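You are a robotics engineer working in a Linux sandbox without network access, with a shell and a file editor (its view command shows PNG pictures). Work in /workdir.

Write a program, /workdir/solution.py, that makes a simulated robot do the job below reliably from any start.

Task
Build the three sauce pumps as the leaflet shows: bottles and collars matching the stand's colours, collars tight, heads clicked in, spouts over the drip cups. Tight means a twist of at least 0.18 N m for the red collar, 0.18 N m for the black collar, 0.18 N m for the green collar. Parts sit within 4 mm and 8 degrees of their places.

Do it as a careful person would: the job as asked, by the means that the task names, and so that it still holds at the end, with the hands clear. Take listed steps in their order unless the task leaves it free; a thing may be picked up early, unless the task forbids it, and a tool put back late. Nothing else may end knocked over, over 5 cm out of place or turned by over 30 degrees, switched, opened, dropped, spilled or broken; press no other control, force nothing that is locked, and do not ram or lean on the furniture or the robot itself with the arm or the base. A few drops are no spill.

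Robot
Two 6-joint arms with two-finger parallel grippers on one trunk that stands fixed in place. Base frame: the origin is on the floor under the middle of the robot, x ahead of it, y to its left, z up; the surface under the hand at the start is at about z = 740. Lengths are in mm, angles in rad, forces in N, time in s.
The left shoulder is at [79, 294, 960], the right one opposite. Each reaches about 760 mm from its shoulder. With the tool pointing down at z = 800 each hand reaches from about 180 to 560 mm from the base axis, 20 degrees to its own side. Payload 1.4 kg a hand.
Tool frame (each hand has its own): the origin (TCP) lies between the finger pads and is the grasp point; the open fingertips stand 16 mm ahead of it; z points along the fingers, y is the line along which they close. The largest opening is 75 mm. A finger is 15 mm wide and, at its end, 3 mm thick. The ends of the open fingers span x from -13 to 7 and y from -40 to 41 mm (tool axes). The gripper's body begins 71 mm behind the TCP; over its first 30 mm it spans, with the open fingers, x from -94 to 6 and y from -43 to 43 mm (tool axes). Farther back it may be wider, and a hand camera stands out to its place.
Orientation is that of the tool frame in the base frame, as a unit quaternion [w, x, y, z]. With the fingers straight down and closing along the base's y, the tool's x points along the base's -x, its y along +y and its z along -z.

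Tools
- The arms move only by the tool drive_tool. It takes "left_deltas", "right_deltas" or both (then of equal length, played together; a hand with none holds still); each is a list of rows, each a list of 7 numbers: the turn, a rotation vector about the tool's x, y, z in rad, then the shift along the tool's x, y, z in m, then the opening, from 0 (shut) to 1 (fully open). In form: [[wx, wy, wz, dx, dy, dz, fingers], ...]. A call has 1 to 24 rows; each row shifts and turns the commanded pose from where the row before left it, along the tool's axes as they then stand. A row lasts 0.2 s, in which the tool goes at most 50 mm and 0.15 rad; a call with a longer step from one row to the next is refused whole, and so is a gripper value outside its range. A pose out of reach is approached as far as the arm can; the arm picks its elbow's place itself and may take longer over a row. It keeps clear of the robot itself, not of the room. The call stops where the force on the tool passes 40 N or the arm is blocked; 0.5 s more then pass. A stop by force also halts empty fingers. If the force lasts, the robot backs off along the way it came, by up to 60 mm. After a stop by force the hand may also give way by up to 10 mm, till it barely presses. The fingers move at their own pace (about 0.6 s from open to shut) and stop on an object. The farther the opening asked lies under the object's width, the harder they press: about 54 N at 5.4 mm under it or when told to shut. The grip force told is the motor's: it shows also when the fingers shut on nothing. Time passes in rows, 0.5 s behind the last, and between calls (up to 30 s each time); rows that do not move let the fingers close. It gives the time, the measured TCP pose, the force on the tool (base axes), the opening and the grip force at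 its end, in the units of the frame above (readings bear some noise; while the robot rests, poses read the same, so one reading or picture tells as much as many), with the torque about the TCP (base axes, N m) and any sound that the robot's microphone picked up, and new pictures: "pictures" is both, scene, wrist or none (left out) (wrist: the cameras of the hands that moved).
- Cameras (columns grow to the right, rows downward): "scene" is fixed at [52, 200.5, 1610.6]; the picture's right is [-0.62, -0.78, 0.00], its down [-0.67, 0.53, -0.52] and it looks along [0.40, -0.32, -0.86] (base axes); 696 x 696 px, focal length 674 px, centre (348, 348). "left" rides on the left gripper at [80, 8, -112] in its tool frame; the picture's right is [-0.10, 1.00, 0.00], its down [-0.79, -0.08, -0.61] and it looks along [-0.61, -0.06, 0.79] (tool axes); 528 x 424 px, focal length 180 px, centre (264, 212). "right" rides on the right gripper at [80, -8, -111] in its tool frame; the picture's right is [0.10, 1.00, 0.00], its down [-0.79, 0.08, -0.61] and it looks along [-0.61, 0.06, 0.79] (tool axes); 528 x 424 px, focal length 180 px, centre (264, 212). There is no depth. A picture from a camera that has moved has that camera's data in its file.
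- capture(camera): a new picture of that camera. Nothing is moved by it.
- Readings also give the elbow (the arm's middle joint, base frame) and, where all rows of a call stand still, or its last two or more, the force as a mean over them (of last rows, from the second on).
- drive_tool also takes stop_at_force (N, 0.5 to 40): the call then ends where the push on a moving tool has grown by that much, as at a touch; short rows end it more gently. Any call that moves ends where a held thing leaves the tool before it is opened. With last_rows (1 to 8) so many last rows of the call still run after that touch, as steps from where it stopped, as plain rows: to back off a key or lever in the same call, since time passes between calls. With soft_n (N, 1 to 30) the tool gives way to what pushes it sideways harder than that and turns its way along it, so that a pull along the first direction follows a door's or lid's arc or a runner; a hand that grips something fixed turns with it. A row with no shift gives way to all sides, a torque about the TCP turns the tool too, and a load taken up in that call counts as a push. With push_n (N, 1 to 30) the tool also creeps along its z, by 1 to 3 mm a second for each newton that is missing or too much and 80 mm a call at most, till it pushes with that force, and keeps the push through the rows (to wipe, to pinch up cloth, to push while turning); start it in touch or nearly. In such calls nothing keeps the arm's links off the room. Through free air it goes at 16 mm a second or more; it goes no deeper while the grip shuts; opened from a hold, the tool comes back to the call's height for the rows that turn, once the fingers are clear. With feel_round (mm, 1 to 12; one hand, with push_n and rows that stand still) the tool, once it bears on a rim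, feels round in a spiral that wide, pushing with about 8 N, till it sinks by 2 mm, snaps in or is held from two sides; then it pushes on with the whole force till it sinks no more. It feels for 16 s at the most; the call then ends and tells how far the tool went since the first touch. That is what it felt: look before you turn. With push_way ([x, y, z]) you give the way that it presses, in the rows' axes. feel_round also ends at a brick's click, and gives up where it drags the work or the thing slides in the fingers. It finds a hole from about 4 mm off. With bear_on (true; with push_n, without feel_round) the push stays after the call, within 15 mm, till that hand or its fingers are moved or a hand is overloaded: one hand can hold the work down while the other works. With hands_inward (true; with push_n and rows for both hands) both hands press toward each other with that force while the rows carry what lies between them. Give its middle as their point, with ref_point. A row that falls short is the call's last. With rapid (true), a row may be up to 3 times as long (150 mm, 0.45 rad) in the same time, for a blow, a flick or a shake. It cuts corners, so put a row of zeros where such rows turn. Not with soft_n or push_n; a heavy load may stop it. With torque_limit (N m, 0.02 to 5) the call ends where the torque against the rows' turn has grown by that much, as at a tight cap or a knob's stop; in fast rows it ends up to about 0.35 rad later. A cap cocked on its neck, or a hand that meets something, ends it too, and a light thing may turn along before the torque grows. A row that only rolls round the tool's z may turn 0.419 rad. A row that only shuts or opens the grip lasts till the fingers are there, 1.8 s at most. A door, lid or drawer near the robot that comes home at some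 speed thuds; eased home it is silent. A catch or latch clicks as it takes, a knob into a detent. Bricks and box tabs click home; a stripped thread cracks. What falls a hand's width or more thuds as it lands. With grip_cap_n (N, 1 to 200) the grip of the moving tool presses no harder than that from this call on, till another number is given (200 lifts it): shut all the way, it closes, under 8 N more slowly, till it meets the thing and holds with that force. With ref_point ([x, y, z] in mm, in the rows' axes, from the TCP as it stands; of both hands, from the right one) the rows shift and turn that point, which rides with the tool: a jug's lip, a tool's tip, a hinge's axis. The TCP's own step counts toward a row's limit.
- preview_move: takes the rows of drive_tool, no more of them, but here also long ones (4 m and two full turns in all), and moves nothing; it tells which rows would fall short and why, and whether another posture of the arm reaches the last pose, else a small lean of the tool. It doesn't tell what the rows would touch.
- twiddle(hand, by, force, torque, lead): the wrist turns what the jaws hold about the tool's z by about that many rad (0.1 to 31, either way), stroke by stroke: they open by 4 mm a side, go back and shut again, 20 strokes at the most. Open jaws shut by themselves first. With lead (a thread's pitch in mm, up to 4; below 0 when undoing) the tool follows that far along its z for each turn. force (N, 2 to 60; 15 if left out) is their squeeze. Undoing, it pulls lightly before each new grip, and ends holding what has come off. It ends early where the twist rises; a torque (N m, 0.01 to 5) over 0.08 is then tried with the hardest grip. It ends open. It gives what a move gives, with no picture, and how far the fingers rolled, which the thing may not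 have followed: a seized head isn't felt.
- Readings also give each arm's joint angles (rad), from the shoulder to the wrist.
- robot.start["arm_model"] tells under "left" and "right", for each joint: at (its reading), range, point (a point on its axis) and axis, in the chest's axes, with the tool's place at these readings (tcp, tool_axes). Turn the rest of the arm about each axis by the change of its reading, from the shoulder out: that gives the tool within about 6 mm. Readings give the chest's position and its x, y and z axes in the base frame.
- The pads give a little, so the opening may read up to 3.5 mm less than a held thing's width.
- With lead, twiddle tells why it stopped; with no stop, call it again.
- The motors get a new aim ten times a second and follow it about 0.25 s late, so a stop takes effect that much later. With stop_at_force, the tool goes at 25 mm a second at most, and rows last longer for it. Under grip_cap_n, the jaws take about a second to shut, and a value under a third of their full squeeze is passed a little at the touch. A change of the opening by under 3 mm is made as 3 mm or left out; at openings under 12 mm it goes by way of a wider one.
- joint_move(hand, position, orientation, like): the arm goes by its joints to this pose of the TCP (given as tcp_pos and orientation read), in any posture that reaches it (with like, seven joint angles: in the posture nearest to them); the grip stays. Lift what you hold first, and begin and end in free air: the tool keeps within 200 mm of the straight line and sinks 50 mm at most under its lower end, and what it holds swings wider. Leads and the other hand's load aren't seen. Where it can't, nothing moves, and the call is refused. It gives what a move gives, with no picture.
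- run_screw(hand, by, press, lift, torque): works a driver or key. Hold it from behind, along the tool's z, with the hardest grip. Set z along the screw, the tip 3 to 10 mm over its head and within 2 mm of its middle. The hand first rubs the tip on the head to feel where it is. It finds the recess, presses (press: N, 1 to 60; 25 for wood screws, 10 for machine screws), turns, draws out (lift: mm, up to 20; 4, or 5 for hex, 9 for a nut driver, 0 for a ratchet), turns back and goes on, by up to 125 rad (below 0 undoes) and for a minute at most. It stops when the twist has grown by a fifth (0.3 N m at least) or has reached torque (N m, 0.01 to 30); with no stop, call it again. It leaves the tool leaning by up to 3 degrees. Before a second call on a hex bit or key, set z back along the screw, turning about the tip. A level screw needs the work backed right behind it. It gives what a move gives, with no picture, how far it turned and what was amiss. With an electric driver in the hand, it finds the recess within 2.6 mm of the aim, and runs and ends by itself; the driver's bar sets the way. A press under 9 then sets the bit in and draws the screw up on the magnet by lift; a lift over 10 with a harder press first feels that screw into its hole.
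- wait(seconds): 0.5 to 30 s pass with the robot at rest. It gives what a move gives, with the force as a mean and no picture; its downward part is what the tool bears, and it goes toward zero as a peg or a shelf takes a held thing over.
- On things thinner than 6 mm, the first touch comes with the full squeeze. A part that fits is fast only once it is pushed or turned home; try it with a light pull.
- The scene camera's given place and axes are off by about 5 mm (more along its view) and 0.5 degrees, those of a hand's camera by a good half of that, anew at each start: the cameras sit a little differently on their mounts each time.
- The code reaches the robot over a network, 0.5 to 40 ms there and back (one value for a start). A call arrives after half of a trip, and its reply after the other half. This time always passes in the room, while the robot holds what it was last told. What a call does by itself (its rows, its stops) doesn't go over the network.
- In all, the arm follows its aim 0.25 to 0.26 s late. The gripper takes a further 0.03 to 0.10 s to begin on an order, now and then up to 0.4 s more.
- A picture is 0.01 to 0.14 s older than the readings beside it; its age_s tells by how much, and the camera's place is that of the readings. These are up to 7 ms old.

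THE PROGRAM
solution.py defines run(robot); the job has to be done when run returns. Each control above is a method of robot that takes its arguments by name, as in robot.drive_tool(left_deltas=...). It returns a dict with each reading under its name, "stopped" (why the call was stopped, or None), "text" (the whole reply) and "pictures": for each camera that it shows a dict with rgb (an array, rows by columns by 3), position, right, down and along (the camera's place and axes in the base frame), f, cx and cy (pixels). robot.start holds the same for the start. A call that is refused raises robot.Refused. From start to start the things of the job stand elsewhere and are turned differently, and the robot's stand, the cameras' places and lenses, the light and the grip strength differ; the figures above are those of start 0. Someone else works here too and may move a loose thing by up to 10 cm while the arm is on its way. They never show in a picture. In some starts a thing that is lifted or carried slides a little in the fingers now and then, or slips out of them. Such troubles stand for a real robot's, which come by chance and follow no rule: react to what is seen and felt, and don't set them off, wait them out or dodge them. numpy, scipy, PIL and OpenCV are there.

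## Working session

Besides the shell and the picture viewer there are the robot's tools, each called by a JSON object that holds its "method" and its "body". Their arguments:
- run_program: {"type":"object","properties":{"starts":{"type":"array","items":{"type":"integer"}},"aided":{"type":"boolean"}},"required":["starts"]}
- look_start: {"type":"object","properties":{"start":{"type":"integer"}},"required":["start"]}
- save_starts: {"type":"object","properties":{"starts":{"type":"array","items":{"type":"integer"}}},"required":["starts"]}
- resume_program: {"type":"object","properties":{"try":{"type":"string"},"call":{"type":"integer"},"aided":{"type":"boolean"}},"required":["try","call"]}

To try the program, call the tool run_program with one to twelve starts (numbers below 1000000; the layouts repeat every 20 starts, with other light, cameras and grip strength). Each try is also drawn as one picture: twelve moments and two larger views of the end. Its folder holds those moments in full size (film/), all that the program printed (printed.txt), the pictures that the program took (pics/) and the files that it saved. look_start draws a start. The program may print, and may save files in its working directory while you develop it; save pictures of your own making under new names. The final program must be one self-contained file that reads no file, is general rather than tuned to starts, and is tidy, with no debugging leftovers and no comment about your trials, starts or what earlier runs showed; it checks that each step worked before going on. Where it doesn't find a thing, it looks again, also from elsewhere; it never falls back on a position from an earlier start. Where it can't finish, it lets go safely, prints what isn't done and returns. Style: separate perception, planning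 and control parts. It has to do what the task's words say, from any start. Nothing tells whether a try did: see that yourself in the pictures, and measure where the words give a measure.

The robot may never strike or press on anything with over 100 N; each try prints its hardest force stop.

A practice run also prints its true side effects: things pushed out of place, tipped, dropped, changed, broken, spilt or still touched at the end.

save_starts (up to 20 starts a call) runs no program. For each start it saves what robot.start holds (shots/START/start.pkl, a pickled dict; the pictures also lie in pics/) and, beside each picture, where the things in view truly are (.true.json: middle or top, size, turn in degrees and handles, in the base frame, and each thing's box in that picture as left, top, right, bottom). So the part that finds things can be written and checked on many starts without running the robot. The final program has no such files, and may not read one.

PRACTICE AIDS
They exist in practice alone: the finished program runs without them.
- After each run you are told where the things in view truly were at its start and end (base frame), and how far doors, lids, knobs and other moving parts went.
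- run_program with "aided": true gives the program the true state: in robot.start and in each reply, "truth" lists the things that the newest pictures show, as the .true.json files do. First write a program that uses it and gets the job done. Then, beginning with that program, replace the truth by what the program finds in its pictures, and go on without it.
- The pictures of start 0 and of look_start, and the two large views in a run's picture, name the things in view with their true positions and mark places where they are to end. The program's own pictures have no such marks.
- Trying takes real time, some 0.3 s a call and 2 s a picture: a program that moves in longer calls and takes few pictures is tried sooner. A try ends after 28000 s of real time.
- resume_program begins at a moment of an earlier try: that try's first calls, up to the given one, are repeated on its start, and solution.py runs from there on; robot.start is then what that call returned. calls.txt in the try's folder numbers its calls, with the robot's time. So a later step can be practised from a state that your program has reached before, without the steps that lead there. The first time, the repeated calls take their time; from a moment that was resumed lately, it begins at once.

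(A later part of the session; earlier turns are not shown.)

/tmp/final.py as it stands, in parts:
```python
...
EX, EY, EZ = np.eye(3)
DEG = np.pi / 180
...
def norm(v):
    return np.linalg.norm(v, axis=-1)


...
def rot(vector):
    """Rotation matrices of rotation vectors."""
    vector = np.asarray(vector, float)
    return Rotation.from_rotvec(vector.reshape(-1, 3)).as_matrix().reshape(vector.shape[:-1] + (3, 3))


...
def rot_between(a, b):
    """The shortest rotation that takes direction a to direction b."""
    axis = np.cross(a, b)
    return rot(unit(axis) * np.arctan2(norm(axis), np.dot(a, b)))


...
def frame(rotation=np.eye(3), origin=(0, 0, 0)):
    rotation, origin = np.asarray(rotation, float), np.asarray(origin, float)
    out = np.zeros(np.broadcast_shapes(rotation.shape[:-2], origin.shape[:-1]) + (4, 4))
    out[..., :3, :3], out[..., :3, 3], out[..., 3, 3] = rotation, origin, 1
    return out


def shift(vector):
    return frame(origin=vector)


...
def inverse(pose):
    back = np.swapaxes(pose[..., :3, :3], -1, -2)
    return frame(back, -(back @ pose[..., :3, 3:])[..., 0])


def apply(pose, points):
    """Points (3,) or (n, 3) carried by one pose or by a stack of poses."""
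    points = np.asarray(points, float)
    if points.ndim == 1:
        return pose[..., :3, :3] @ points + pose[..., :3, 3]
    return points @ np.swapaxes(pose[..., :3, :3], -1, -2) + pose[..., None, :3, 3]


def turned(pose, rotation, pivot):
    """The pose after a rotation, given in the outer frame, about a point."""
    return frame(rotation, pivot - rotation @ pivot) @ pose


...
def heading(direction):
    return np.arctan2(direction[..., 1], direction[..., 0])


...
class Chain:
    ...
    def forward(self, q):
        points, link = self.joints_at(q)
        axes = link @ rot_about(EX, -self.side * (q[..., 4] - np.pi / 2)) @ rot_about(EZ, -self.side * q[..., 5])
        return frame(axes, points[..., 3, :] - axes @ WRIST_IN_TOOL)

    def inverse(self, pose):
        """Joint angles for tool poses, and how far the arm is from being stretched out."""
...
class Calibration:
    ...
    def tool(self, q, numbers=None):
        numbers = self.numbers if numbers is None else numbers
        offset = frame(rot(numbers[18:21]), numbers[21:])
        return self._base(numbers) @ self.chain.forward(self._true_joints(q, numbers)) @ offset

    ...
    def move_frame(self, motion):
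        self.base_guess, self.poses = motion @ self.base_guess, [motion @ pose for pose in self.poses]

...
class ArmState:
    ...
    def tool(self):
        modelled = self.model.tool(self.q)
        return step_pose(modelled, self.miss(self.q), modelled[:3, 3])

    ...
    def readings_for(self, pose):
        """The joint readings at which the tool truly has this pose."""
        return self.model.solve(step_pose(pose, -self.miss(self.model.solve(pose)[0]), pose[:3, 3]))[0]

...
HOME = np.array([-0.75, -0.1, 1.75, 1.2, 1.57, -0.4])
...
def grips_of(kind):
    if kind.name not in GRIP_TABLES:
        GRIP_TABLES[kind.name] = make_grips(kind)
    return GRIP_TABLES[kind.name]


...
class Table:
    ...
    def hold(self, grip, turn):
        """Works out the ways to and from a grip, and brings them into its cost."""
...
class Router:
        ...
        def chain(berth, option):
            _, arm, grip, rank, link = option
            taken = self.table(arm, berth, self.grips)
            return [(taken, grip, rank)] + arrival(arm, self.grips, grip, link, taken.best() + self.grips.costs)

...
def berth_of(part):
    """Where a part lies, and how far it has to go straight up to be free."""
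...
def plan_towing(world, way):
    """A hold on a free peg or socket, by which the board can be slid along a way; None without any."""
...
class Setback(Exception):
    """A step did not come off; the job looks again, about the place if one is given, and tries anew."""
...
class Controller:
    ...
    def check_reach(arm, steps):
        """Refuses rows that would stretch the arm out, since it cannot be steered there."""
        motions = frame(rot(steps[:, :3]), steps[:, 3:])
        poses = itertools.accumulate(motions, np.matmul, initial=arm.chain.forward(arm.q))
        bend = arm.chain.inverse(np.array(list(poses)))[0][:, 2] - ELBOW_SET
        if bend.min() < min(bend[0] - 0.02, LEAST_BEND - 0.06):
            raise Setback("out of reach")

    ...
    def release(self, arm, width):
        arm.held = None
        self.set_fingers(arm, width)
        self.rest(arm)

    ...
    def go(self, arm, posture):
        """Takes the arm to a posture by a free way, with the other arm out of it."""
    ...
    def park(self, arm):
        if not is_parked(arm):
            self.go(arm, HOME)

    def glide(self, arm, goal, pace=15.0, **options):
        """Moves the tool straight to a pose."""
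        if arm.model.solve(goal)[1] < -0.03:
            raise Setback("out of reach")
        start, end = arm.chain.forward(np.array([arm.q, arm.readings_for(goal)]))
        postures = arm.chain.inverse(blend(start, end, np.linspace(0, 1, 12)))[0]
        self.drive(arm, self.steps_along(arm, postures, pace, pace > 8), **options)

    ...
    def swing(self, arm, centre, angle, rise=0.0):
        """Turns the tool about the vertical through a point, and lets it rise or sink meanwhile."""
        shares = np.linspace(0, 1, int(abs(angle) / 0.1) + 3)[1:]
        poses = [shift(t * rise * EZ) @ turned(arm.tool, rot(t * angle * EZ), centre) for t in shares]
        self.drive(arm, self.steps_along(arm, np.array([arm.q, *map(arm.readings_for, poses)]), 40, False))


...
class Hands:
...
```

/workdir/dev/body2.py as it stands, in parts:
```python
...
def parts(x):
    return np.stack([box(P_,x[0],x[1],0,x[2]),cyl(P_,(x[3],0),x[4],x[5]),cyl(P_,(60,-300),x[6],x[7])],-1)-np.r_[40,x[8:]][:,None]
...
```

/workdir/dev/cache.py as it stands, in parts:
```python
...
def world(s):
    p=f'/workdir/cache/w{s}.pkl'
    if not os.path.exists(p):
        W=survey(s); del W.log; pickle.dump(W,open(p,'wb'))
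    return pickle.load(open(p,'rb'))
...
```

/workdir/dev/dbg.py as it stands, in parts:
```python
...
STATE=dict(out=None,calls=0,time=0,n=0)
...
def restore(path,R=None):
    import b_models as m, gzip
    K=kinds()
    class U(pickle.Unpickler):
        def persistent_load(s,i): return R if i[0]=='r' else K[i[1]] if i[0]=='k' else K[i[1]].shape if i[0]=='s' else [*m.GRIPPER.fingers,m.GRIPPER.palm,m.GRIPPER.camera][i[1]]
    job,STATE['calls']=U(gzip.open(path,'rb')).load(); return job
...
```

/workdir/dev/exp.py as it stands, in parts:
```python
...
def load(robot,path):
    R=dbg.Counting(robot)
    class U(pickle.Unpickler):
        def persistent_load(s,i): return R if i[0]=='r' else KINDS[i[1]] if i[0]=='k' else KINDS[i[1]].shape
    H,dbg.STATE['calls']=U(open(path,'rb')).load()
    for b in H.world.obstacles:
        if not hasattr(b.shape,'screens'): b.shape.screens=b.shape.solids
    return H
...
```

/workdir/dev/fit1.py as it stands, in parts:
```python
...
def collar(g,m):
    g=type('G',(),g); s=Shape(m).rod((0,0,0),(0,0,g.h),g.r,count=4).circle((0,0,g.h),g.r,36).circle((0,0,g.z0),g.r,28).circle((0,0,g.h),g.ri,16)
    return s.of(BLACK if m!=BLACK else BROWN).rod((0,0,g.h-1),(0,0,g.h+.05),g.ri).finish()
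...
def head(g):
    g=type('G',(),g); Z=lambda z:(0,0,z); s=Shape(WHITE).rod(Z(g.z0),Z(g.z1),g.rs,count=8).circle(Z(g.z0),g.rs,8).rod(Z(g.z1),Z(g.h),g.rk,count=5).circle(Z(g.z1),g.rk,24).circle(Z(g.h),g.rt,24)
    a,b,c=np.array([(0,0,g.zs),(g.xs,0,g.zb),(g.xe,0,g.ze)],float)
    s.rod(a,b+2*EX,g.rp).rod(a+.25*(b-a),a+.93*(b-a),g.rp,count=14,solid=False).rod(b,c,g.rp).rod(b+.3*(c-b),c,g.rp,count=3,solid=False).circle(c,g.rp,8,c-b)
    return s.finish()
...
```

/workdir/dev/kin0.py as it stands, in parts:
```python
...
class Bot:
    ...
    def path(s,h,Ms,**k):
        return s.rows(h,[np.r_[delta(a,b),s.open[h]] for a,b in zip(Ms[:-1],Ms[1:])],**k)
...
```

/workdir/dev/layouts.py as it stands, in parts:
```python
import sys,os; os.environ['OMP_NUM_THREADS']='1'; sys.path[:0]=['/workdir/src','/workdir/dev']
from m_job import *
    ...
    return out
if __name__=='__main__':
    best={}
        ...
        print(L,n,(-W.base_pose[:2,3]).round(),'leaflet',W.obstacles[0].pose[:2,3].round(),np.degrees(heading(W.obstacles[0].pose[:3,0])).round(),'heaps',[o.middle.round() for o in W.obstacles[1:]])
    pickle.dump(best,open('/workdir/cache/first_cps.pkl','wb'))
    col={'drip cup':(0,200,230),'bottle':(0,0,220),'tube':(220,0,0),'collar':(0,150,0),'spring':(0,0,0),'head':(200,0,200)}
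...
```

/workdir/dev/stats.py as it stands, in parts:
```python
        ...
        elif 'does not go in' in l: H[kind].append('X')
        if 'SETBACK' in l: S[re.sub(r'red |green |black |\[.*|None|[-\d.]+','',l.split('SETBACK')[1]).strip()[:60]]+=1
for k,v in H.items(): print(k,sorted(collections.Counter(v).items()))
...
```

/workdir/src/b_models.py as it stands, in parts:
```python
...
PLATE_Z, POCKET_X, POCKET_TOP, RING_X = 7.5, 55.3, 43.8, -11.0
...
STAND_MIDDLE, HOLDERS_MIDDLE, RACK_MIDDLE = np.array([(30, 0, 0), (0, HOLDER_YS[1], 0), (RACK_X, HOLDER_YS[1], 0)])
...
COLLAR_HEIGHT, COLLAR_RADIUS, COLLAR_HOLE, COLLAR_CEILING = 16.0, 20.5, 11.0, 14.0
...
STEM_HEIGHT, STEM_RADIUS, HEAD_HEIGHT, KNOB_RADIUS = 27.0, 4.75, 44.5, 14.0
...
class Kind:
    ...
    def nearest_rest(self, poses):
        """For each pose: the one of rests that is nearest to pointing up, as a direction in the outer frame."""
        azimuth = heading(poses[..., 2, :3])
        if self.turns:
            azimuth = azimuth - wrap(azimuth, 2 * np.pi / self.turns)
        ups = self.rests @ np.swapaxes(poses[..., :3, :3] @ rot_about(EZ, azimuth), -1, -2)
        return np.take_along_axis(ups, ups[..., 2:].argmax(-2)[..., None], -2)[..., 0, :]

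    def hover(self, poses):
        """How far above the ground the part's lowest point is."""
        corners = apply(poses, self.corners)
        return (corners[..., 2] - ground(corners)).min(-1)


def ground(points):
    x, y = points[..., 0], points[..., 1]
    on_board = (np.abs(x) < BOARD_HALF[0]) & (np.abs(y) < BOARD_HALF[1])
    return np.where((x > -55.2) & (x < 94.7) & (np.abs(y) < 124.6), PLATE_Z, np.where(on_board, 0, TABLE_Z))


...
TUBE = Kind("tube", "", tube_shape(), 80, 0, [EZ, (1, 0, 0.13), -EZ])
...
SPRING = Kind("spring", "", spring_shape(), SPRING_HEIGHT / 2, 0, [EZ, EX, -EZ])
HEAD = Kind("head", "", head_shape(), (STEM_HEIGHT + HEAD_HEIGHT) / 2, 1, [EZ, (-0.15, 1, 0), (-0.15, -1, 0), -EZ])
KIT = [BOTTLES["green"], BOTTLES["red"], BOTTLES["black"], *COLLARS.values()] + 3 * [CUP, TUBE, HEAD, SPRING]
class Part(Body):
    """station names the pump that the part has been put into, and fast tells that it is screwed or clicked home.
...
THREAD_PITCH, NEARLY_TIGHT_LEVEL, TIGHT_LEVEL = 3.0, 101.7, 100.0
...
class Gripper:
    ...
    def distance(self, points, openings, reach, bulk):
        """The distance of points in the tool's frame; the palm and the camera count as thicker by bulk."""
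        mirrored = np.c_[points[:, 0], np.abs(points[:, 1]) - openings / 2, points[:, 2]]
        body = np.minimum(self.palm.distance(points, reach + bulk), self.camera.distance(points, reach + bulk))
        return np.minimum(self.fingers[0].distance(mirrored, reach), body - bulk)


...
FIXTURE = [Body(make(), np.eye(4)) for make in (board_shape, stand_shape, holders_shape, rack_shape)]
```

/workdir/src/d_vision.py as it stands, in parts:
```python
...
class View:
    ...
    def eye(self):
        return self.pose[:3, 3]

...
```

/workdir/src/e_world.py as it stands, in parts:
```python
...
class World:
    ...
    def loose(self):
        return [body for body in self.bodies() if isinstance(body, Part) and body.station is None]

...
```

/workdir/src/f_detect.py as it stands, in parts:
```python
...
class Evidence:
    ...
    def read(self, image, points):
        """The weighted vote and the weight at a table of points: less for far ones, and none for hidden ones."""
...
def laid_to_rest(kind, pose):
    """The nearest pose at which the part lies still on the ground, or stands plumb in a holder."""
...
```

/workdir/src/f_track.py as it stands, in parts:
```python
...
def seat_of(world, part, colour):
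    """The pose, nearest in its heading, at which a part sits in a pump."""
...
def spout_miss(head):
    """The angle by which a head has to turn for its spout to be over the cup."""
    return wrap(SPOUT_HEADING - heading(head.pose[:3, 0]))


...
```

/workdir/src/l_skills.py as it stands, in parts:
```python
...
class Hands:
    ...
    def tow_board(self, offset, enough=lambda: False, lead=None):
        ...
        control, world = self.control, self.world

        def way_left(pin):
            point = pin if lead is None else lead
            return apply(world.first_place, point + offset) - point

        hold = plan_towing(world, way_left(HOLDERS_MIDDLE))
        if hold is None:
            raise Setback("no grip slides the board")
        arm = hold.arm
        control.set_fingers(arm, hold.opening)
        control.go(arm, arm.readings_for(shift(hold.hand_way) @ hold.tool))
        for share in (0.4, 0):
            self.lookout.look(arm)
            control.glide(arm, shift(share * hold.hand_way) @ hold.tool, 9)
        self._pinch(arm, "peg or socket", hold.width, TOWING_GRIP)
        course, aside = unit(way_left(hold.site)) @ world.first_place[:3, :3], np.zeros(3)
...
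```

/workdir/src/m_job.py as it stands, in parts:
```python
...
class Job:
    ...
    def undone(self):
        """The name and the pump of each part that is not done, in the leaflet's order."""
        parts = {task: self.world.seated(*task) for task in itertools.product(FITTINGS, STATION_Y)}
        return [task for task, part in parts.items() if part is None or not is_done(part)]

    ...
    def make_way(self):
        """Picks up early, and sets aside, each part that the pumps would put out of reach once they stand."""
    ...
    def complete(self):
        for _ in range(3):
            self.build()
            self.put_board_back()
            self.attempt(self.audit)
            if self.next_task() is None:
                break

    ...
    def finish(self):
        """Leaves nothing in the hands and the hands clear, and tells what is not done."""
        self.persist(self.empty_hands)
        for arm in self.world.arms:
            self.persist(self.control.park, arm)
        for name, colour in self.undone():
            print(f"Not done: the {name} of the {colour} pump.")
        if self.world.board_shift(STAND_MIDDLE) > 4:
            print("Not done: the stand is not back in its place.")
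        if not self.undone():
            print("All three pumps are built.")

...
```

View /workdir/pics/m.png

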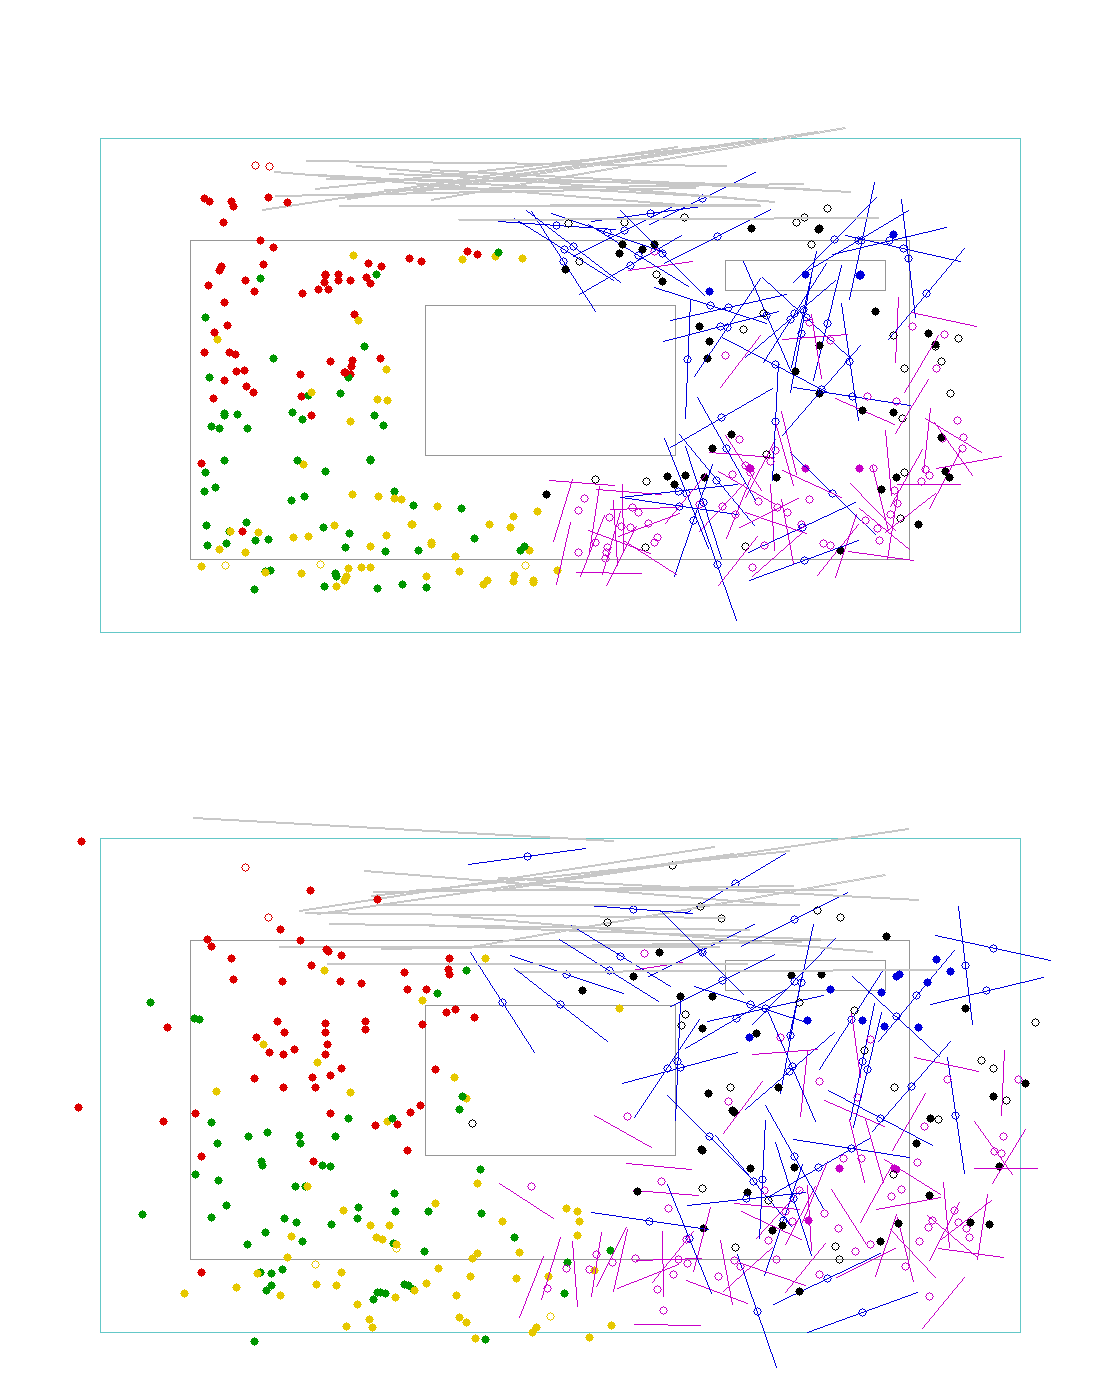

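```bash
cd /workdir && cat > dev/synth.py <<'E'
"""synth.py FIRST LAST: the job's planning on made-up layouts, with an ideal arm and perfect sight"""
import sys,os; os.environ['OMP_NUM_THREADS']='1'; sys.path[:0]=[os.environ.get('SRC','/workdir/src'),'/workdir/dev']
from m_job import *
import dbg,pickle,time,io,traceback,contextlib
CPS=pickle.load(open('/workdir/cache/first_cps.pkl','rb'))
POOL={}
def pool():
    if not POOL:
        for p in CPS.values():
            for q in dbg.restore(p).world.parts: POOL.setdefault(q.kind.name,[]).append(q.pose)
    return POOL
def drop(kind,pose,rng):
    pts=np.vstack([kind.corners,kind.skin]); pose=turned(pose,rot_between(kind.nearest_rest(pose),EZ),apply(pose,kind.anchor))
    def settle(P):
        c=apply(P,pts); return shift(-(c[...,2]-ground(c)).min(-1)[...,None]*EZ)@P
    pose=settle(pose)
    if np.ptp(ground(apply(pose,pts)))>0:
        for s in 0.04*0.85**np.arange(25):
            w=np.vstack([np.zeros(3),rng.normal(0,s,(24,3))*(1,1,0)]); a=apply(pose,kind.anchor)
            P=settle(shift(a)@frame(rot(w),np.zeros((25,3)))@shift(-a)@pose); pose=P[apply(P,kind.anchor)[:,2].argmin()]
    return pose
def layout(seed):
    rng=np.random.default_rng(seed); pool(); job=dbg.restore(CPS[rng.integers(20)]); W=job.world; W.parts=[]
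    if seed%3==0:
        want=np.array([rng.choice([440,490,540],p=[.4,.4,.2]),rng.choice([-40,-90,-140,-190,-240]),0])+np.r_[rng.normal(0,8,2),0]
        back=shift((-want-W.base_pose[:3,3])*(1,1,0)); W.base_pose=back@W.base_pose
        for a in W.arms: a.model.move_frame(back)
    for a in W.arms: a.q=HOME.copy(); a.seen_miss=np.zeros(6)
    for kind in KIT:
        for _ in range(3000):
            pose=POOL[kind.name][rng.integers(len(POOL[kind.name]))]; part=Part(kind,pose)
            if berth_of(part).guided and kind in (TUBE,SPRING,HEAD):
                if all(norm(o.middle-part.middle)>40 for o in W.parts): break
                continue
            m=part.middle; to=np.r_[m[:2]+rng.normal(0,25,2),m[2]]
            if not(-195<to[0]<(235 if kind.name=='bottle' else 210) and -412<to[1]<362): continue
            part.pose=drop(kind,shift(to-m)@turned(pose,rot(rng.uniform(-np.pi,np.pi)*EZ),m),rng); sk=apply(part.pose,np.vstack([kind.skin,kind.corners]))
            if (ground(sk)==PLATE_Z).any() or kind.nearest_rest(part.pose)[2]<0.9 or kind is SPRING and kind.nearest_rest(part.pose)[2]<0.99: continue
            if min(b.distance(sk,5).min() for b in FIXTURE[1:]+W.obstacles)<1 or FIXTURE[0].distance(sk,5).min()<-1: continue
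            if min([o.distance(sk,40).min() for o in W.parts]+[40])<rng.choice([8,20,30]): continue
            break
        else: raise RuntimeError('no room')
        W.parts.append(part)
    return job
class FakeControl(Controller):
    def __init__(s,world): s.world=world; s.fingers={a:1.0 for a in world.arms}
    def drive(s,arm,steps,**o):
        steps=np.asarray(steps); s.check_reach(arm,steps); pose=arm.chain.forward(arm.q)
        for m in frame(rot(steps[:,:3]),steps[:,3:]): pose=pose@m
        arm.q=arm.chain.inverse(pose)[0]
        if arm.held: arm.held.pose=arm.tool@arm.in_hand
    def set_fingers(s,arm,width,**o): s.fingers[arm]=width/75; arm.opening=min(width,75)
class FakeLook:
    def __init__(s,control,random): s.control,s.world,s.random=control,control.world,random; s.all=list(s.world.parts)
    def search(s,place=None):
        for a in s.world.arms: s.control.park(a)
        s.world.parts=list(s.all)
class FakeHands(Hands):
    def take(s,part,hold,earlier):
        arm,c=hold.arm,s.control; part.pose=hold.part_pose; s.failed_grips.append(hold.tool); c.set_fingers(arm,hold.opening)
        c.go(arm,arm.readings_for(shift(hold.hand_way)@hold.tool)); c.glide(arm,hold.tool,9); arm.opening=hold.width-1
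        site,closing=apply(inverse(part.pose),hold.site),hold.closing@part.pose[:3,:3]; ih=inverse(arm.tool)@part.pose
        ih=turned(ih,rot_between(ih[:3,:3]@closing,EY),apply(ih,site)); arm.held,arm.site=part,site; arm.in_hand=shift(-apply(ih,site)[1]*EY)@ih
        arm.in_hand=turned(shift(s.random.normal(0,.6,3)*(1,0,1))@arm.in_hand,rot(s.random.normal(0,1*DEG)*EY),np.zeros(3))
        c.glide(arm,shift(hold.part_way)@arm.tool); s.failed_grips.pop(); s.takes+=1
    def bring(s,hold): s.control.go(hold.arm,hold.arm.readings_for(shift(hold.part_way)@hold.tool)); return True
    def put_down(s,hold):
        arm,part,c=hold.arm,hold.arm.held,s.control; c.glide(arm,hold.tool); c.release(arm,hold.opening); c.glide(arm,shift(hold.hand_way)@arm.tool)
        if part.kind.hover(part.pose)>4: dbg.P('DROPPED',part.kind,part.kind.hover(part.pose))
        part.pose=laid_to_rest(part.kind,shift(-part.kind.hover(part.pose)*EZ)@part.pose)
    def lower_and_let_go(s,arm): dbg.P('DROPPED short',arm.held.kind); part=arm.held; arm.held=None; part.pose=drop(part.kind,part.pose,s.random); raise Setback('short',part.middle)
    def insert(s,hold,colour):
        arm,part,c=hold.arm,hold.arm.held,s.control; c.glide(arm,hold.tool); c.release(arm,hold.opening); c.glide(arm,shift(hold.hand_way)@arm.tool)
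        part.station=colour; part.pose=seat_of(s.world,part,colour)
    def _track(s,*a): pass
    def _close_in(s,part,height,width,angle):
        s.lookout.look=lambda *a:None; return Hands._close_in(s,part,height,width,angle)
    def tighten(s,collar):
        st=s._close_in(collar,COLLAR_HEIGHT/2+1,2*COLLAR_RADIUS,-4*np.pi); s.control.swing(st.arm,collar.middle,st.angle); s.control.swing(st.arm,collar.middle,-st.angle)
        if abs(st.angle)<50*DEG: dbg.P('SHORT STROKE',np.degrees(st.angle))
        s.control.glide(st.arm,shift(st.hand_way)@st.arm.tool); collar.fast=True; collar.pose[2,3]=TIGHT_LEVEL
    def click_in(s,head):
        st=s._close_in(head,(STEM_HEIGHT+HEAD_HEIGHT)/2+1,2*KNOB_RADIUS,spout_miss(head)); c=head.pose[:3,3].copy()
        if abs(st.angle)>.01: s.control.swing(st.arm,c,st.angle); head.pose=turned(head.pose,rot(st.angle*EZ),c)
        s.control.glide(st.arm,shift(rot(st.angle*EZ)@st.hand_way)@st.arm.tool); head.fast=abs(spout_miss(head))<3.5*DEG
        if not head.fast: raise Setback('head not yet')
    def tow_board(s,offset,enough=lambda:False,lead=None):
        W,c=s.world,s.control; hold=plan_towing(W,apply(W.first_place,HOLDERS_MIDDLE+offset)-HOLDERS_MIDDLE)
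        if hold is None: raise Setback('no grip slides the board')
        arm=hold.arm; c.set_fingers(arm,hold.opening); c.go(arm,arm.readings_for(shift(hold.hand_way)@hold.tool))
        def place(d):
            new=inverse(shift(-d*EX)@turned(np.eye(4),rot(-d*7.5/90*DEG*EZ),HOLDERS_MIDDLE)); back=new@inverse(W.first_place); W.first_place=new
            for b in W.obstacles+W.unseen+[p for p in W.loose() if ground(p.middle)<0]: b.pose=back@b.pose
            for a in W.arms: a.model.move_frame(back)
            s.towed=d
        if not offset.any(): place(0.0)
        while s.towed<-offset[0]-1.2 and not enough(): place(min(s.towed+12,-offset[0]))
        arm.q=arm.readings_for(shift(hold.hand_way)@hold.tool); dbg.P('TOWED',s.towed)
def fake(job,seed):
    job.control=FakeControl(job.world); job.lookout=FakeLook(job.control,np.random.default_rng(seed)); job.hands=FakeHands(job.lookout); job.hands.takes=0; job.hands.towed=0.0
    job.audit=lambda:None; job.farthest_tow=min(-job.world.base_pose[0,3]-330,155); return job
def one(seed):
    import m_job; m_job.checkpoint=lambda *a:None
    os.makedirs('/workdir/cache/synth',exist_ok=True); dbg.STATE['out']=open(f'/workdir/cache/synth/{seed}.txt','w'); t=time.process_time(); said=io.StringIO()
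    try:
        job=fake(layout(seed),seed)
        for p in job.world.parts: dbg.P('PART',p.kind,p.middle,'up',p.pose[2,2],'axis',np.degrees(heading(p.pose[:3,2])))
        with contextlib.redirect_stdout(said): job.make_way(); job.complete(); job.finish()
    except Exception: return f'{seed} CRASH '+traceback.format_exc()[-600:]
    log=open(f'/workdir/cache/synth/{seed}.txt').read(); ok='All three' in said.getvalue() and 'Not' not in said.getvalue()
    sb=Counter(re.sub(r'\[.*|None','',l.split('SETBACK')[1]).strip() for l in log.splitlines() if 'SETBACK' in l and 'head not yet' not in l)
    left=[f'{p.kind}@{apply(inverse(job.world.first_place),p.middle).round()} up{p.pose[2,2]:.1f}' for p in job.lookout.all if p.station is None and not ok and p.kind.name==job.undone()[0][0]] if job.undone() else []
    return f"{seed} {'ok  ' if ok else 'FAIL'} board{(-job.world.base_pose[:2,3]).round()} takes {job.hands.takes} tows {log.count('TOWED')} drops {log.count('DROPPED')} short {log.count('SHORT')} cpu {time.process_time()-t:.0f} {dict(sb) or ''} {' '.join(left)}"
if __name__=='__main__':
    for k in KIT: grips_of(k)
    pool(); from multiprocessing import Pool
    seeds=range(int(sys.argv[1]),int(sys.argv[2])+1) if sys.argv[1]!='-' else [int(a) for a in sys.argv[2:]]
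    with Pool(2) as Q:
        for o in Q.imap_unordered(one,seeds): print(o,flush=True)
E
timeout 560 python dev/synth.py 0 11
```

```text
1 ok   board[ 449. -109.] takes 19 tows 0 drops 0 short 0 cpu 23  
0 ok   board[ 445. -189.] takes 18 tows 0 drops 0 short 0 cpu 29  
2 ok   board[ 438. -208.] takes 21 tows 0 drops 0 short 0 cpu 30  
3 ok   board[443. -45.] takes 20 tows 0 drops 0 short 0 cpu 28  
4 ok   board[ 482. -218.] takes 18 tows 0 drops 0 short 0 cpu 15  
5 ok   board[ 483. -207.] takes 20 tows 0 drops 0 short 0 cpu 25  
7 ok   board[ 491. -190.] takes 18 tows 2 drops 0 short 0 cpu 30  
6 ok   board[ 420. -141.] takes 22 tows 0 drops 1 short 0 cpu 57  
8 ok   board[ 482. -218.] takes 21 tows 0 drops 0 short 0 cpu 34  
9 ok   board[ 427. -235.] takes 20 tows 0 drops 0 short 0 cpu 31  
10 ok   board[ 445. -153.] takes 20 tows 0 drops 0 short 0 cpu 44  
11 ok   board[ 439. -175.] takes 23 tows 0 drops 0 short 0 cpu 38  
```

```bash
cd /workdir; python dev/synth.py 12 211 > cache/synth_a.txt 2>&1
```

```text
Still running in the background as job /tmp/bash_jobs.1000/fb8734fab6c9 (pid 21006).
```

```bash
cd /workdir; wc -l cache/synth_a.txt; grep -v "ok .*drops 0 short 0 cpu [0-9]*  *$" cache/synth_a.txt | cut -c1-330
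```

```text
97 cache/synth_a.txt
/workdir/src/l_skills.py:226: RuntimeWarning: invalid value encountered in arccos
  P('STROKE', arm.name, np.degrees([angle, stroke.angle, np.arccos(-stroke.grip[2, 2])]))  #dbg
21 ok   board[ 476. -177.] takes 21 tows 2 drops 0 short 0 cpu 45 {'out of reach': 1} 
/workdir/src/l_skills.py:226: RuntimeWarning: invalid value encountered in arccos
  P('STROKE', arm.name, np.degrees([angle, stroke.angle, np.arccos(-stroke.grip[2, 2])]))  #dbg
29 ok   board[ 491. -190.] takes 20 tows 0 drops 1 short 0 cpu 70  
32 FAIL board[ 432. -138.] takes 18 tows 2 drops 0 short 0 cpu 87 {'no way for the spring': 2, 'no spring can be taken': 7} spring@[ 141. -242.   18.] up-1.0
35 ok   board[ 439. -175.] takes 19 tows 0 drops 0 short 0 cpu 43 {'out of reach': 1} 
37 FAIL board[547. -27.] takes 13 tows 2 drops 0 short 0 cpu 55 {'no tube can be taken': 3, 'no way for the drip cup': 1, 'no drip cup can be taken': 8} drip cup@[167.  87.   7.] up0.9
45 ok   board[ 491. -133.] takes 21 tows 0 drops 1 short 0 cpu 56 {'no way for the tube': 1} 
44 FAIL board[ 483. -207.] takes 17 tows 2 drops 0 short 0 cpu 109 {'no way for the spring': 1, 'no spring can be taken': 8} spring@[ 145. -204.   18.] up1.0
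47 FAIL board[ 490. -240.] takes 18 tows 2 drops 0 short 0 cpu 65 {'no way for the spring': 1, 'no spring can be taken': 8} spring@[ 136. -263.   18.] up-1.0
61 ok   board[ 506. -227.] takes 23 tows 2 drops 0 short 0 cpu 61 {'out of reach': 1} 
64 ok   board[ 440. -247.] takes 21 tows 0 drops 0 short 0 cpu 48 {'out of reach': 2} 
66 FAIL board[ 486. -248.] takes 14 tows 2 drops 0 short 0 cpu 55 {'no way for the black bottle': 4, 'no black bottle can be taken': 5} black bottle@[234. 299.  17.] up-0.0
70 ok   board[ 475. -120.] takes 21 tows 0 drops 0 short 0 cpu 35 {'out of reach': 1} 
74 ok   board[547. -27.] takes 23 tows 2 drops 0 short 0 cpu 47 {'no way for the tube': 1, 'no way for the spring': 1} 
95 FAIL board[ 506. -227.] takes 20 tows 2 drops 0 short 0 cpu 106 {'no way for the spring': 1, 'no spring can be taken': 9} spring@[ 146. -258.   18.] up-1.0
98 ok   board[ 488. -140.] takes 21 tows 3 drops 0 short 0 cpu 67 {'no way for the head': 1} 
100 ok   board[ 445. -153.] takes 22 tows 0 drops 1 short 0 cpu 66  
```

```bash
cd /workdir && cat > dev/t.py <<'E'
from synth import *
R={}
for L,p in CPS.items():
    W=dbg.restore(p).world
    for q in W.parts:
        if berth_of(q).guided and q.kind in (TUBE,HEAD,SPRING): R.setdefault('held '+q.kind.name,[]).append((0,0,0,0,L)); continue
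        m=q.middle; rack=np.hypot(max(abs(m[0]-125)-15,0),max(abs(m[1]+255)-80,0)); sk=apply(q.pose,q.skin)
        R.setdefault(q.kind.name+(' up' if abs(q.pose[2,2])>.85 else ' lying'),[]).append((rack,W.obstacles[0].distance(sk,99).min(),min(o.distance(sk,99).min() for o in W.parts if o is not q),m[0]-W.base_pose[0,3],L))
for k,v in R.items():
    v=np.array(v); print(k,len(v),'rack',np.sort(v[:,0])[:6].round(),'leaflet',np.sort(v[:,1])[:5].round(),'others',np.sort(v[:,2])[:6].round(),'base x',np.sort(v[:,3])[-4:].round())
E
cd dev && python t.py; sed -n 40,62p ../src/b_models.py
```

```text
bottle up 58 rack [247. 257. 304. 315. 344. 351.] leaflet [14. 22. 31. 36. 36.] others [16. 17. 17. 19. 22. 22.] base x [661. 691. 699. 749.]
drip cup up 57 rack [203. 230. 262. 290. 310. 320.] leaflet [32. 34. 44. 53. 85.] others [18. 20. 22. 24. 26. 28.] base x [582. 589. 620. 632.]
collar up 60 rack [227. 326. 331. 342. 349. 353.] leaflet [24. 49. 61. 99. 99.] others [14. 17. 18. 20. 21. 24.] base x [571. 588. 596. 619.]
held tube 10 rack [0 0 0 0 0 0] leaflet [0 0 0 0 0] others [0 0 0 0 0 0] base x [0 0 0 0]
tube lying 48 rack [18. 19. 20. 20. 20. 20.] leaflet [-0.  1.  1.  1.  3.] others [0. 1. 2. 3. 3. 3.] base x [670. 681. 706. 733.]
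head lying 56 rack [32. 45. 50. 66. 71. 74.] leaflet [47. 88. 99. 99. 99.] others [ 1.  7.  7.  8. 13. 16.] base x [511. 551. 553. 636.]
held head 4 rack [0 0 0 0] leaflet [0 0 0 0] others [0 0 0 0] base x [0 0 0 0]
spring lying 3 rack [ 59. 107. 161.] leaflet [ 0.  1. 42.] others [ 2. 28. 63.] base x [668. 672. 684.]
spring up 57 rack [16. 22. 24. 31. 31. 31.] leaflet [18. 18. 18. 24. 33.] others [ 6.  8. 10. 14. 15. 17.] base x [653. 672. 680. 724.]
drip cup lying 3 rack [340. 489. 570.] leaflet [99. 99. 99.] others [28. 37. 52.] base x [274. 325. 341.]
bottle lying 2 rack [466. 479.] leaflet [10. 99.] others [56. 60.] base x [672. 723.]
tube up 2 rack [15. 27.] leaflet [99. 99.] others [35. 60.] base x [552. 598.]
    shape.box((-x, -y, TABLE_Z + 2.9), (x, y, 0))
    shape.outline(rectangle(-x, x, -y, y, -1), (54, 120)).outline(rectangle(-x, x, -y, y, TABLE_Z + 2.9), (54, 120))
    return shape.finish()


def stand_shape():
    plate = rectangle(-55.2, 94.7, -124.6, 124.6, PLATE_Z)
    shape = Shape(BROWN).hull(plate * (1, 1, 0), plate - 0.1 * EZ)
    shape.of(GREY).hull(plate - 0.2 * EZ, plate).outline(plate, (22, 36))
    for colour, y in STATION_Y.items():
        outer, inner = (rectangle(POCKET_X - h, POCKET_X + h, y - h, y + h, POCKET_TOP) for h in (31.8, 30.0))
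        shape.of(GREY).outline(outer, (8,)).circle((RING_X, y, PLATE_Z + 3), 22, 14)
        for k in range(4):
            top = np.vstack([outer[[k - 1, k]], inner[[k - 1, k]]])
            shape.hull(top, top * (1, 1, 0)).line(outer[k], (*outer[k, :2], PLATE_Z), 5)
        label = rectangle(-51.7, -37.7, y - 29.7, y + 29.7, PLATE_Z + 0.05)
        shape.of(COLOURS[colour]).hull(label, label - 0.2 * EZ).outline(label, (4, 12))
    return shape.finish()


def holders_shape():
    """The pegs and sockets in which springs and heads may stand."""
    shape = Shape(BROWN)
```

```bash
cd /workdir; grep -c "ok \|FAIL" cache/synth_a.txt; grep  "FAIL\|CRASH" cache/synth_a.txt | cut -c1-260; grep -h "DROPPED" cache/synth/*.txt | cut -c22- | sort | head -30
```

```text
149
32 FAIL board[ 432. -138.] takes 18 tows 2 drops 0 short 0 cpu 87 {'no way for the spring': 2, 'no spring can be taken': 7} spring@[ 141. -242.   18.] up-1.0
37 FAIL board[547. -27.] takes 13 tows 2 drops 0 short 0 cpu 55 {'no tube can be taken': 3, 'no way for the drip cup': 1, 'no drip cup can be taken': 8} drip cup@[167.  87.   7.] up0.9
44 FAIL board[ 483. -207.] takes 17 tows 2 drops 0 short 0 cpu 109 {'no way for the spring': 1, 'no spring can be taken': 8} spring@[ 145. -204.   18.] up1.0
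47 FAIL board[ 490. -240.] takes 18 tows 2 drops 0 short 0 cpu 65 {'no way for the spring': 1, 'no spring can be taken': 8} spring@[ 136. -263.   18.] up-1.0
66 FAIL board[ 486. -248.] takes 14 tows 2 drops 0 short 0 cpu 55 {'no way for the black bottle': 4, 'no black bottle can be taken': 5} black bottle@[234. 299.  17.] up-0.0
95 FAIL board[ 506. -227.] takes 20 tows 2 drops 0 short 0 cpu 106 {'no way for the spring': 1, 'no spring can be taken': 9} spring@[ 146. -258.   18.] up-1.0
114 FAIL board[ 433. -183.] takes 16 tows 0 drops 0 short 0 cpu 54 {'no spring can be taken': 9} spring@[ 131. -324.   18.] up-1.0
135 FAIL board[ 439. -150.] takes 20 tows 2 drops 0 short 0 cpu 74 {'no way for the spring': 1, 'no spring can be taken': 11} spring@[ 208. -139.   -3.] up0.0
138 FAIL board[ 479. -149.] takes 22 tows 3 drops 0 short 0 cpu 104 {'no way for the spring': 1, 'no spring can be taken': 8} spring@[ 145. -214.   18.] up1.0
139 FAIL board[ 506. -227.] takes 20 tows 2 drops 0 short 0 cpu 112 {'no way for the spring': 1, 'no spring can be taken': 8} spring@[ 154. -300.   18.] up-1.0
150 FAIL board[543. -27.] takes 21 tows 2 drops 0 short 0 cpu 60 {'no way for the tube': 1, 'no way for the black collar': 1, 'no black collar can be taken': 11} black collar@[179. 101.   3.] up1.0
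153 FAIL board[ 495. -234.] takes 19 tows 2 drops 0 short 0 cpu 76 {'no way for the spring': 1, 'no spring can be taken': 8} spring@[ 150. -247.   18.] up-1.0
 DROPPED short head
 DROPPED tube 14.0
 DROPPED tube 14.0
 DROPPED tube 29.71
 DROPPED tube 30.0
 DROPPED tube 30.0
 DROPPED tube 5.69
 DROPPED tube 6.0
```

```bash
cd /workdir && python - <<'E'
import glob,json,os
D={}
for r in sorted(glob.glob('runs/04[4-9]_*')+glob.glob('runs/05*')):
    f=sorted(glob.glob(r+'/pics/*scene.json'),key=lambda p:int(os.path.basename(p).split('_')[0]))
    if f: j=json.load(open(f[0])); s=int(r.split('start')[1]); D.setdefault(s%20,[]).append(tuple(round(v,-1) for v in j['position'])+(round(j['f']),))
for L in sorted(D): print(L,*[str(tuple(int(x) for x in v)) for v in D[L][:4]])
E
sed -n 1,78p src/f_detect.py
```

```text
0 (30, 230, 1580, 685) (290, -200, 1780, 624) (40, 240, 1590, 686) (410, -930, 1340, 727)
1 (-80, 630, 1740, 956) (230, -90, 1850, 706) (-170, 770, 2150, 956) (150, -1030, 1440, 791)
2 (130, -840, 1390, 715) (-20, -790, 1370, 685) (70, 210, 1630, 726) (0, 70, 2050, 956)
3 (230, 840, 1820, 896) (-140, -1190, 1120, 826) (260, -580, 1690, 656) (-70, 900, 2220, 956)
4 (120, -130, 1770, 696) (180, 530, 1420, 859) (180, -70, 1780, 653) (250, -70, 1800, 614)
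5 (70, -870, 1940, 941) (-90, -1100, 2230, 956) (-150, -1500, 1810, 956) (-130, 290, 1370, 829)
6 (160, -860, 1910, 954) (-140, -1030, 2180, 956) (270, -1010, 1150, 798) (130, 590, 1850, 956)
7 (-470, -1340, 1730, 956) (-10, 180, 1610, 754) (100, -1180, 2190, 956) (30, -260, 2100, 956)
8 (10, 140, 1640, 621) (50, 140, 1660, 631) (70, -960, 1440, 781) (180, -110, 1800, 608)
9 (60, -450, 2120, 830) (180, -640, 1670, 643) (-240, -1020, 2210, 956) (150, 80, 1800, 541)
10 (-240, 790, 2000, 956) (40, 870, 2060, 956) (-140, 780, 2070, 956) (60, 180, 1620, 660)
11 (220, -180, 1800, 642) (90, -120, 1760, 644) (140, -970, 1090, 767) (-70, 1190, 1770, 956)
12 (120, -440, 2070, 956) (210, -990, 1810, 916) (240, -910, 1880, 900) (40, 610, 1760, 956)
13 (370, -1020, 1400, 735) (50, -1320, 2160, 956) (-280, 720, 2180, 956)
14 (60, -980, 1090, 772) (180, -890, 1410, 683) (250, -390, 1760, 673) (60, 1130, 1750, 956)
15 (120, -870, 1480, 714) (-230, -730, 1910, 815) (-330, -980, 2240, 956) (220, -120, 1850, 632)
16 (160, -130, 1750, 680) (110, 280, 1580, 663) (-40, 230, 1530, 655) (20, 260, 1580, 670)
17 (50, -820, 1450, 808) (60, -830, 1450, 808) (160, -210, 1800, 610) (80, 270, 1650, 831)
18 (90, 500, 1950, 956) (-110, -1330, 2120, 956) (-120, 640, 2280, 956) (60, -560, 2140, 864)
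19 (400, -760, 1640, 623) (450, -990, 1390, 704) (190, -1050, 1070, 810)
from e_world import *

# ======================================================================================================================
# Perception: finding the loose things
# ======================================================================================================================


STAR = np.array([way for way in itertools.product((-1, 0, 1), repeat=3) if any(way)], float)
SURE_MERIT = 1.6


def ramp(value, low, high):
    return np.clip((value - low) / (high - low), 0, 1)


def blurred(image, sigma):
    return cv2.GaussianBlur(np.asarray(image, np.float32), (0, 0), sigma)


def edge_slopes(level):
    """Per pixel: the way in which the level rises, of about unit length at any clear edge."""
    slope = np.dstack(np.gradient(level)[::-1])
    return slope / (norm(slope)[..., None] + np.float32(0.02))


def edge_score(slopes, normals):
    """From -1 to 1: whether these slopes are those of edges with these normals."""
    return np.abs(np.sum(slopes * normals, -1)) - np.abs(np.sum(slopes * normals[..., ::-1] * (1, -1), -1))


def find_leaflet(views):
    """The leaflet as a body, from the step in brightness along its outline; None if it does not show."""
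    t = np.linspace(-0.92, 0.92, 12)
    u, v = np.r_[t, t, -1 + 0 * t, 1 + 0 * t], np.r_[0 * t, 1 + 0 * t, 0.5 + t / 2, 0.5 + t / 2]
    outward = np.repeat([[0, -1], [0, 1], [-1, 0], [1, 0]], len(t), 0) / (LEAFLET_HALF, LEAFLET_LENGTH)
    pairs = np.vstack([leaflet_face(*(np.c_[u, v] + way * outward).T) for way in (-8, 8)])
    paper = []
    for view in views:
        level = cv2.morphologyEx(np.log(view.balanced().min(-1) + 10), cv2.MORPH_CLOSE, np.ones((5, 5)))
        paper.append(np.where(view.covered(view.robot + FIXTURE, 3), np.nan, blurred(level, 1)).astype(np.float32))

    def score(places):
        points, total = apply(upright(np.c_[places[:, :2], np.full(len(places), TABLE_Z)], places[:, 2]), pairs), 0
        for view, level in zip(views, paper):
            pixels, depth = view.project(points)
            inner, outer = np.split(np.where(view.inside(pixels, depth), sample(level, pixels), np.nan), 2, 1)
            total = total + np.nansum(np.clip(inner - outer, -0.05, 0.15), 1)
        return total

    grid = np.stack(np.meshgrid(np.arange(140.0, 320, 8), np.arange(-330.0, 331, 8), np.arange(-0.5, 0.51, 0.04)), -1)
    grid = grid.reshape(-1, 3)
    best = grid[np.concatenate([score(part) for part in np.array_split(grid, 8)]).argmax()]
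    leaflet = Body(leaflet_shape(), upright((best[0], best[1], TABLE_Z), best[2]))
    fit = fit_body(views, leaflet, FIXTURE, np.diag(np.r_[3e-4, 3e-4, 0.03, 8, 8, 0.1] ** 2), (5, 3, 1.5, 1))
    return Body(leaflet.shape, fit.pose) if fit.support > 0.4 and fit.count > 40 else None


def render(view, bodies, step=2):
    """Depth and material of these bodies and the table, at every step-th pixel."""
    rows, columns = np.mgrid[:view.size[1] // step, :view.size[0] // step]
    rays = view.rays(np.c_[columns.ravel(), rows.ravel()] * step + (step - 1) / 2)
    covered = view.covered(bodies, 1)[::step, ::step][:rows.shape[0], :rows.shape[1]].ravel()
    depth, material = np.full(len(rays), np.inf), np.zeros(len(rays), int)
    depth[covered], material[covered], _ = first_hits(bodies, view.eye, rays[covered])
    return depth.reshape(rows.shape), material.reshape(rows.shape)


def local_level(image, weight, sigma):
    """The smooth level of an image among the weighted pixels; small things that stand out are left out of it."""
    small, weight = (cv2.resize(a.astype(np.float32), None, fx=0.25, fy=0.25, interpolation=cv2.INTER_AREA)
                     for a in (image * weight, weight))
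    small, trust = small / np.maximum(weight, 1e-6), weight
    for tolerance in (0.12, 0.06, 0.04):
        level = blurred(small * trust, sigma / 4) / np.maximum(blurred(trust, sigma / 4), 1e-6)
        trust = weight / (1 + ((small - level) / tolerance) ** 4)
    return cv2.resize(level, image.shape[::-1], interpolation=cv2.INTER_LINEAR)
```

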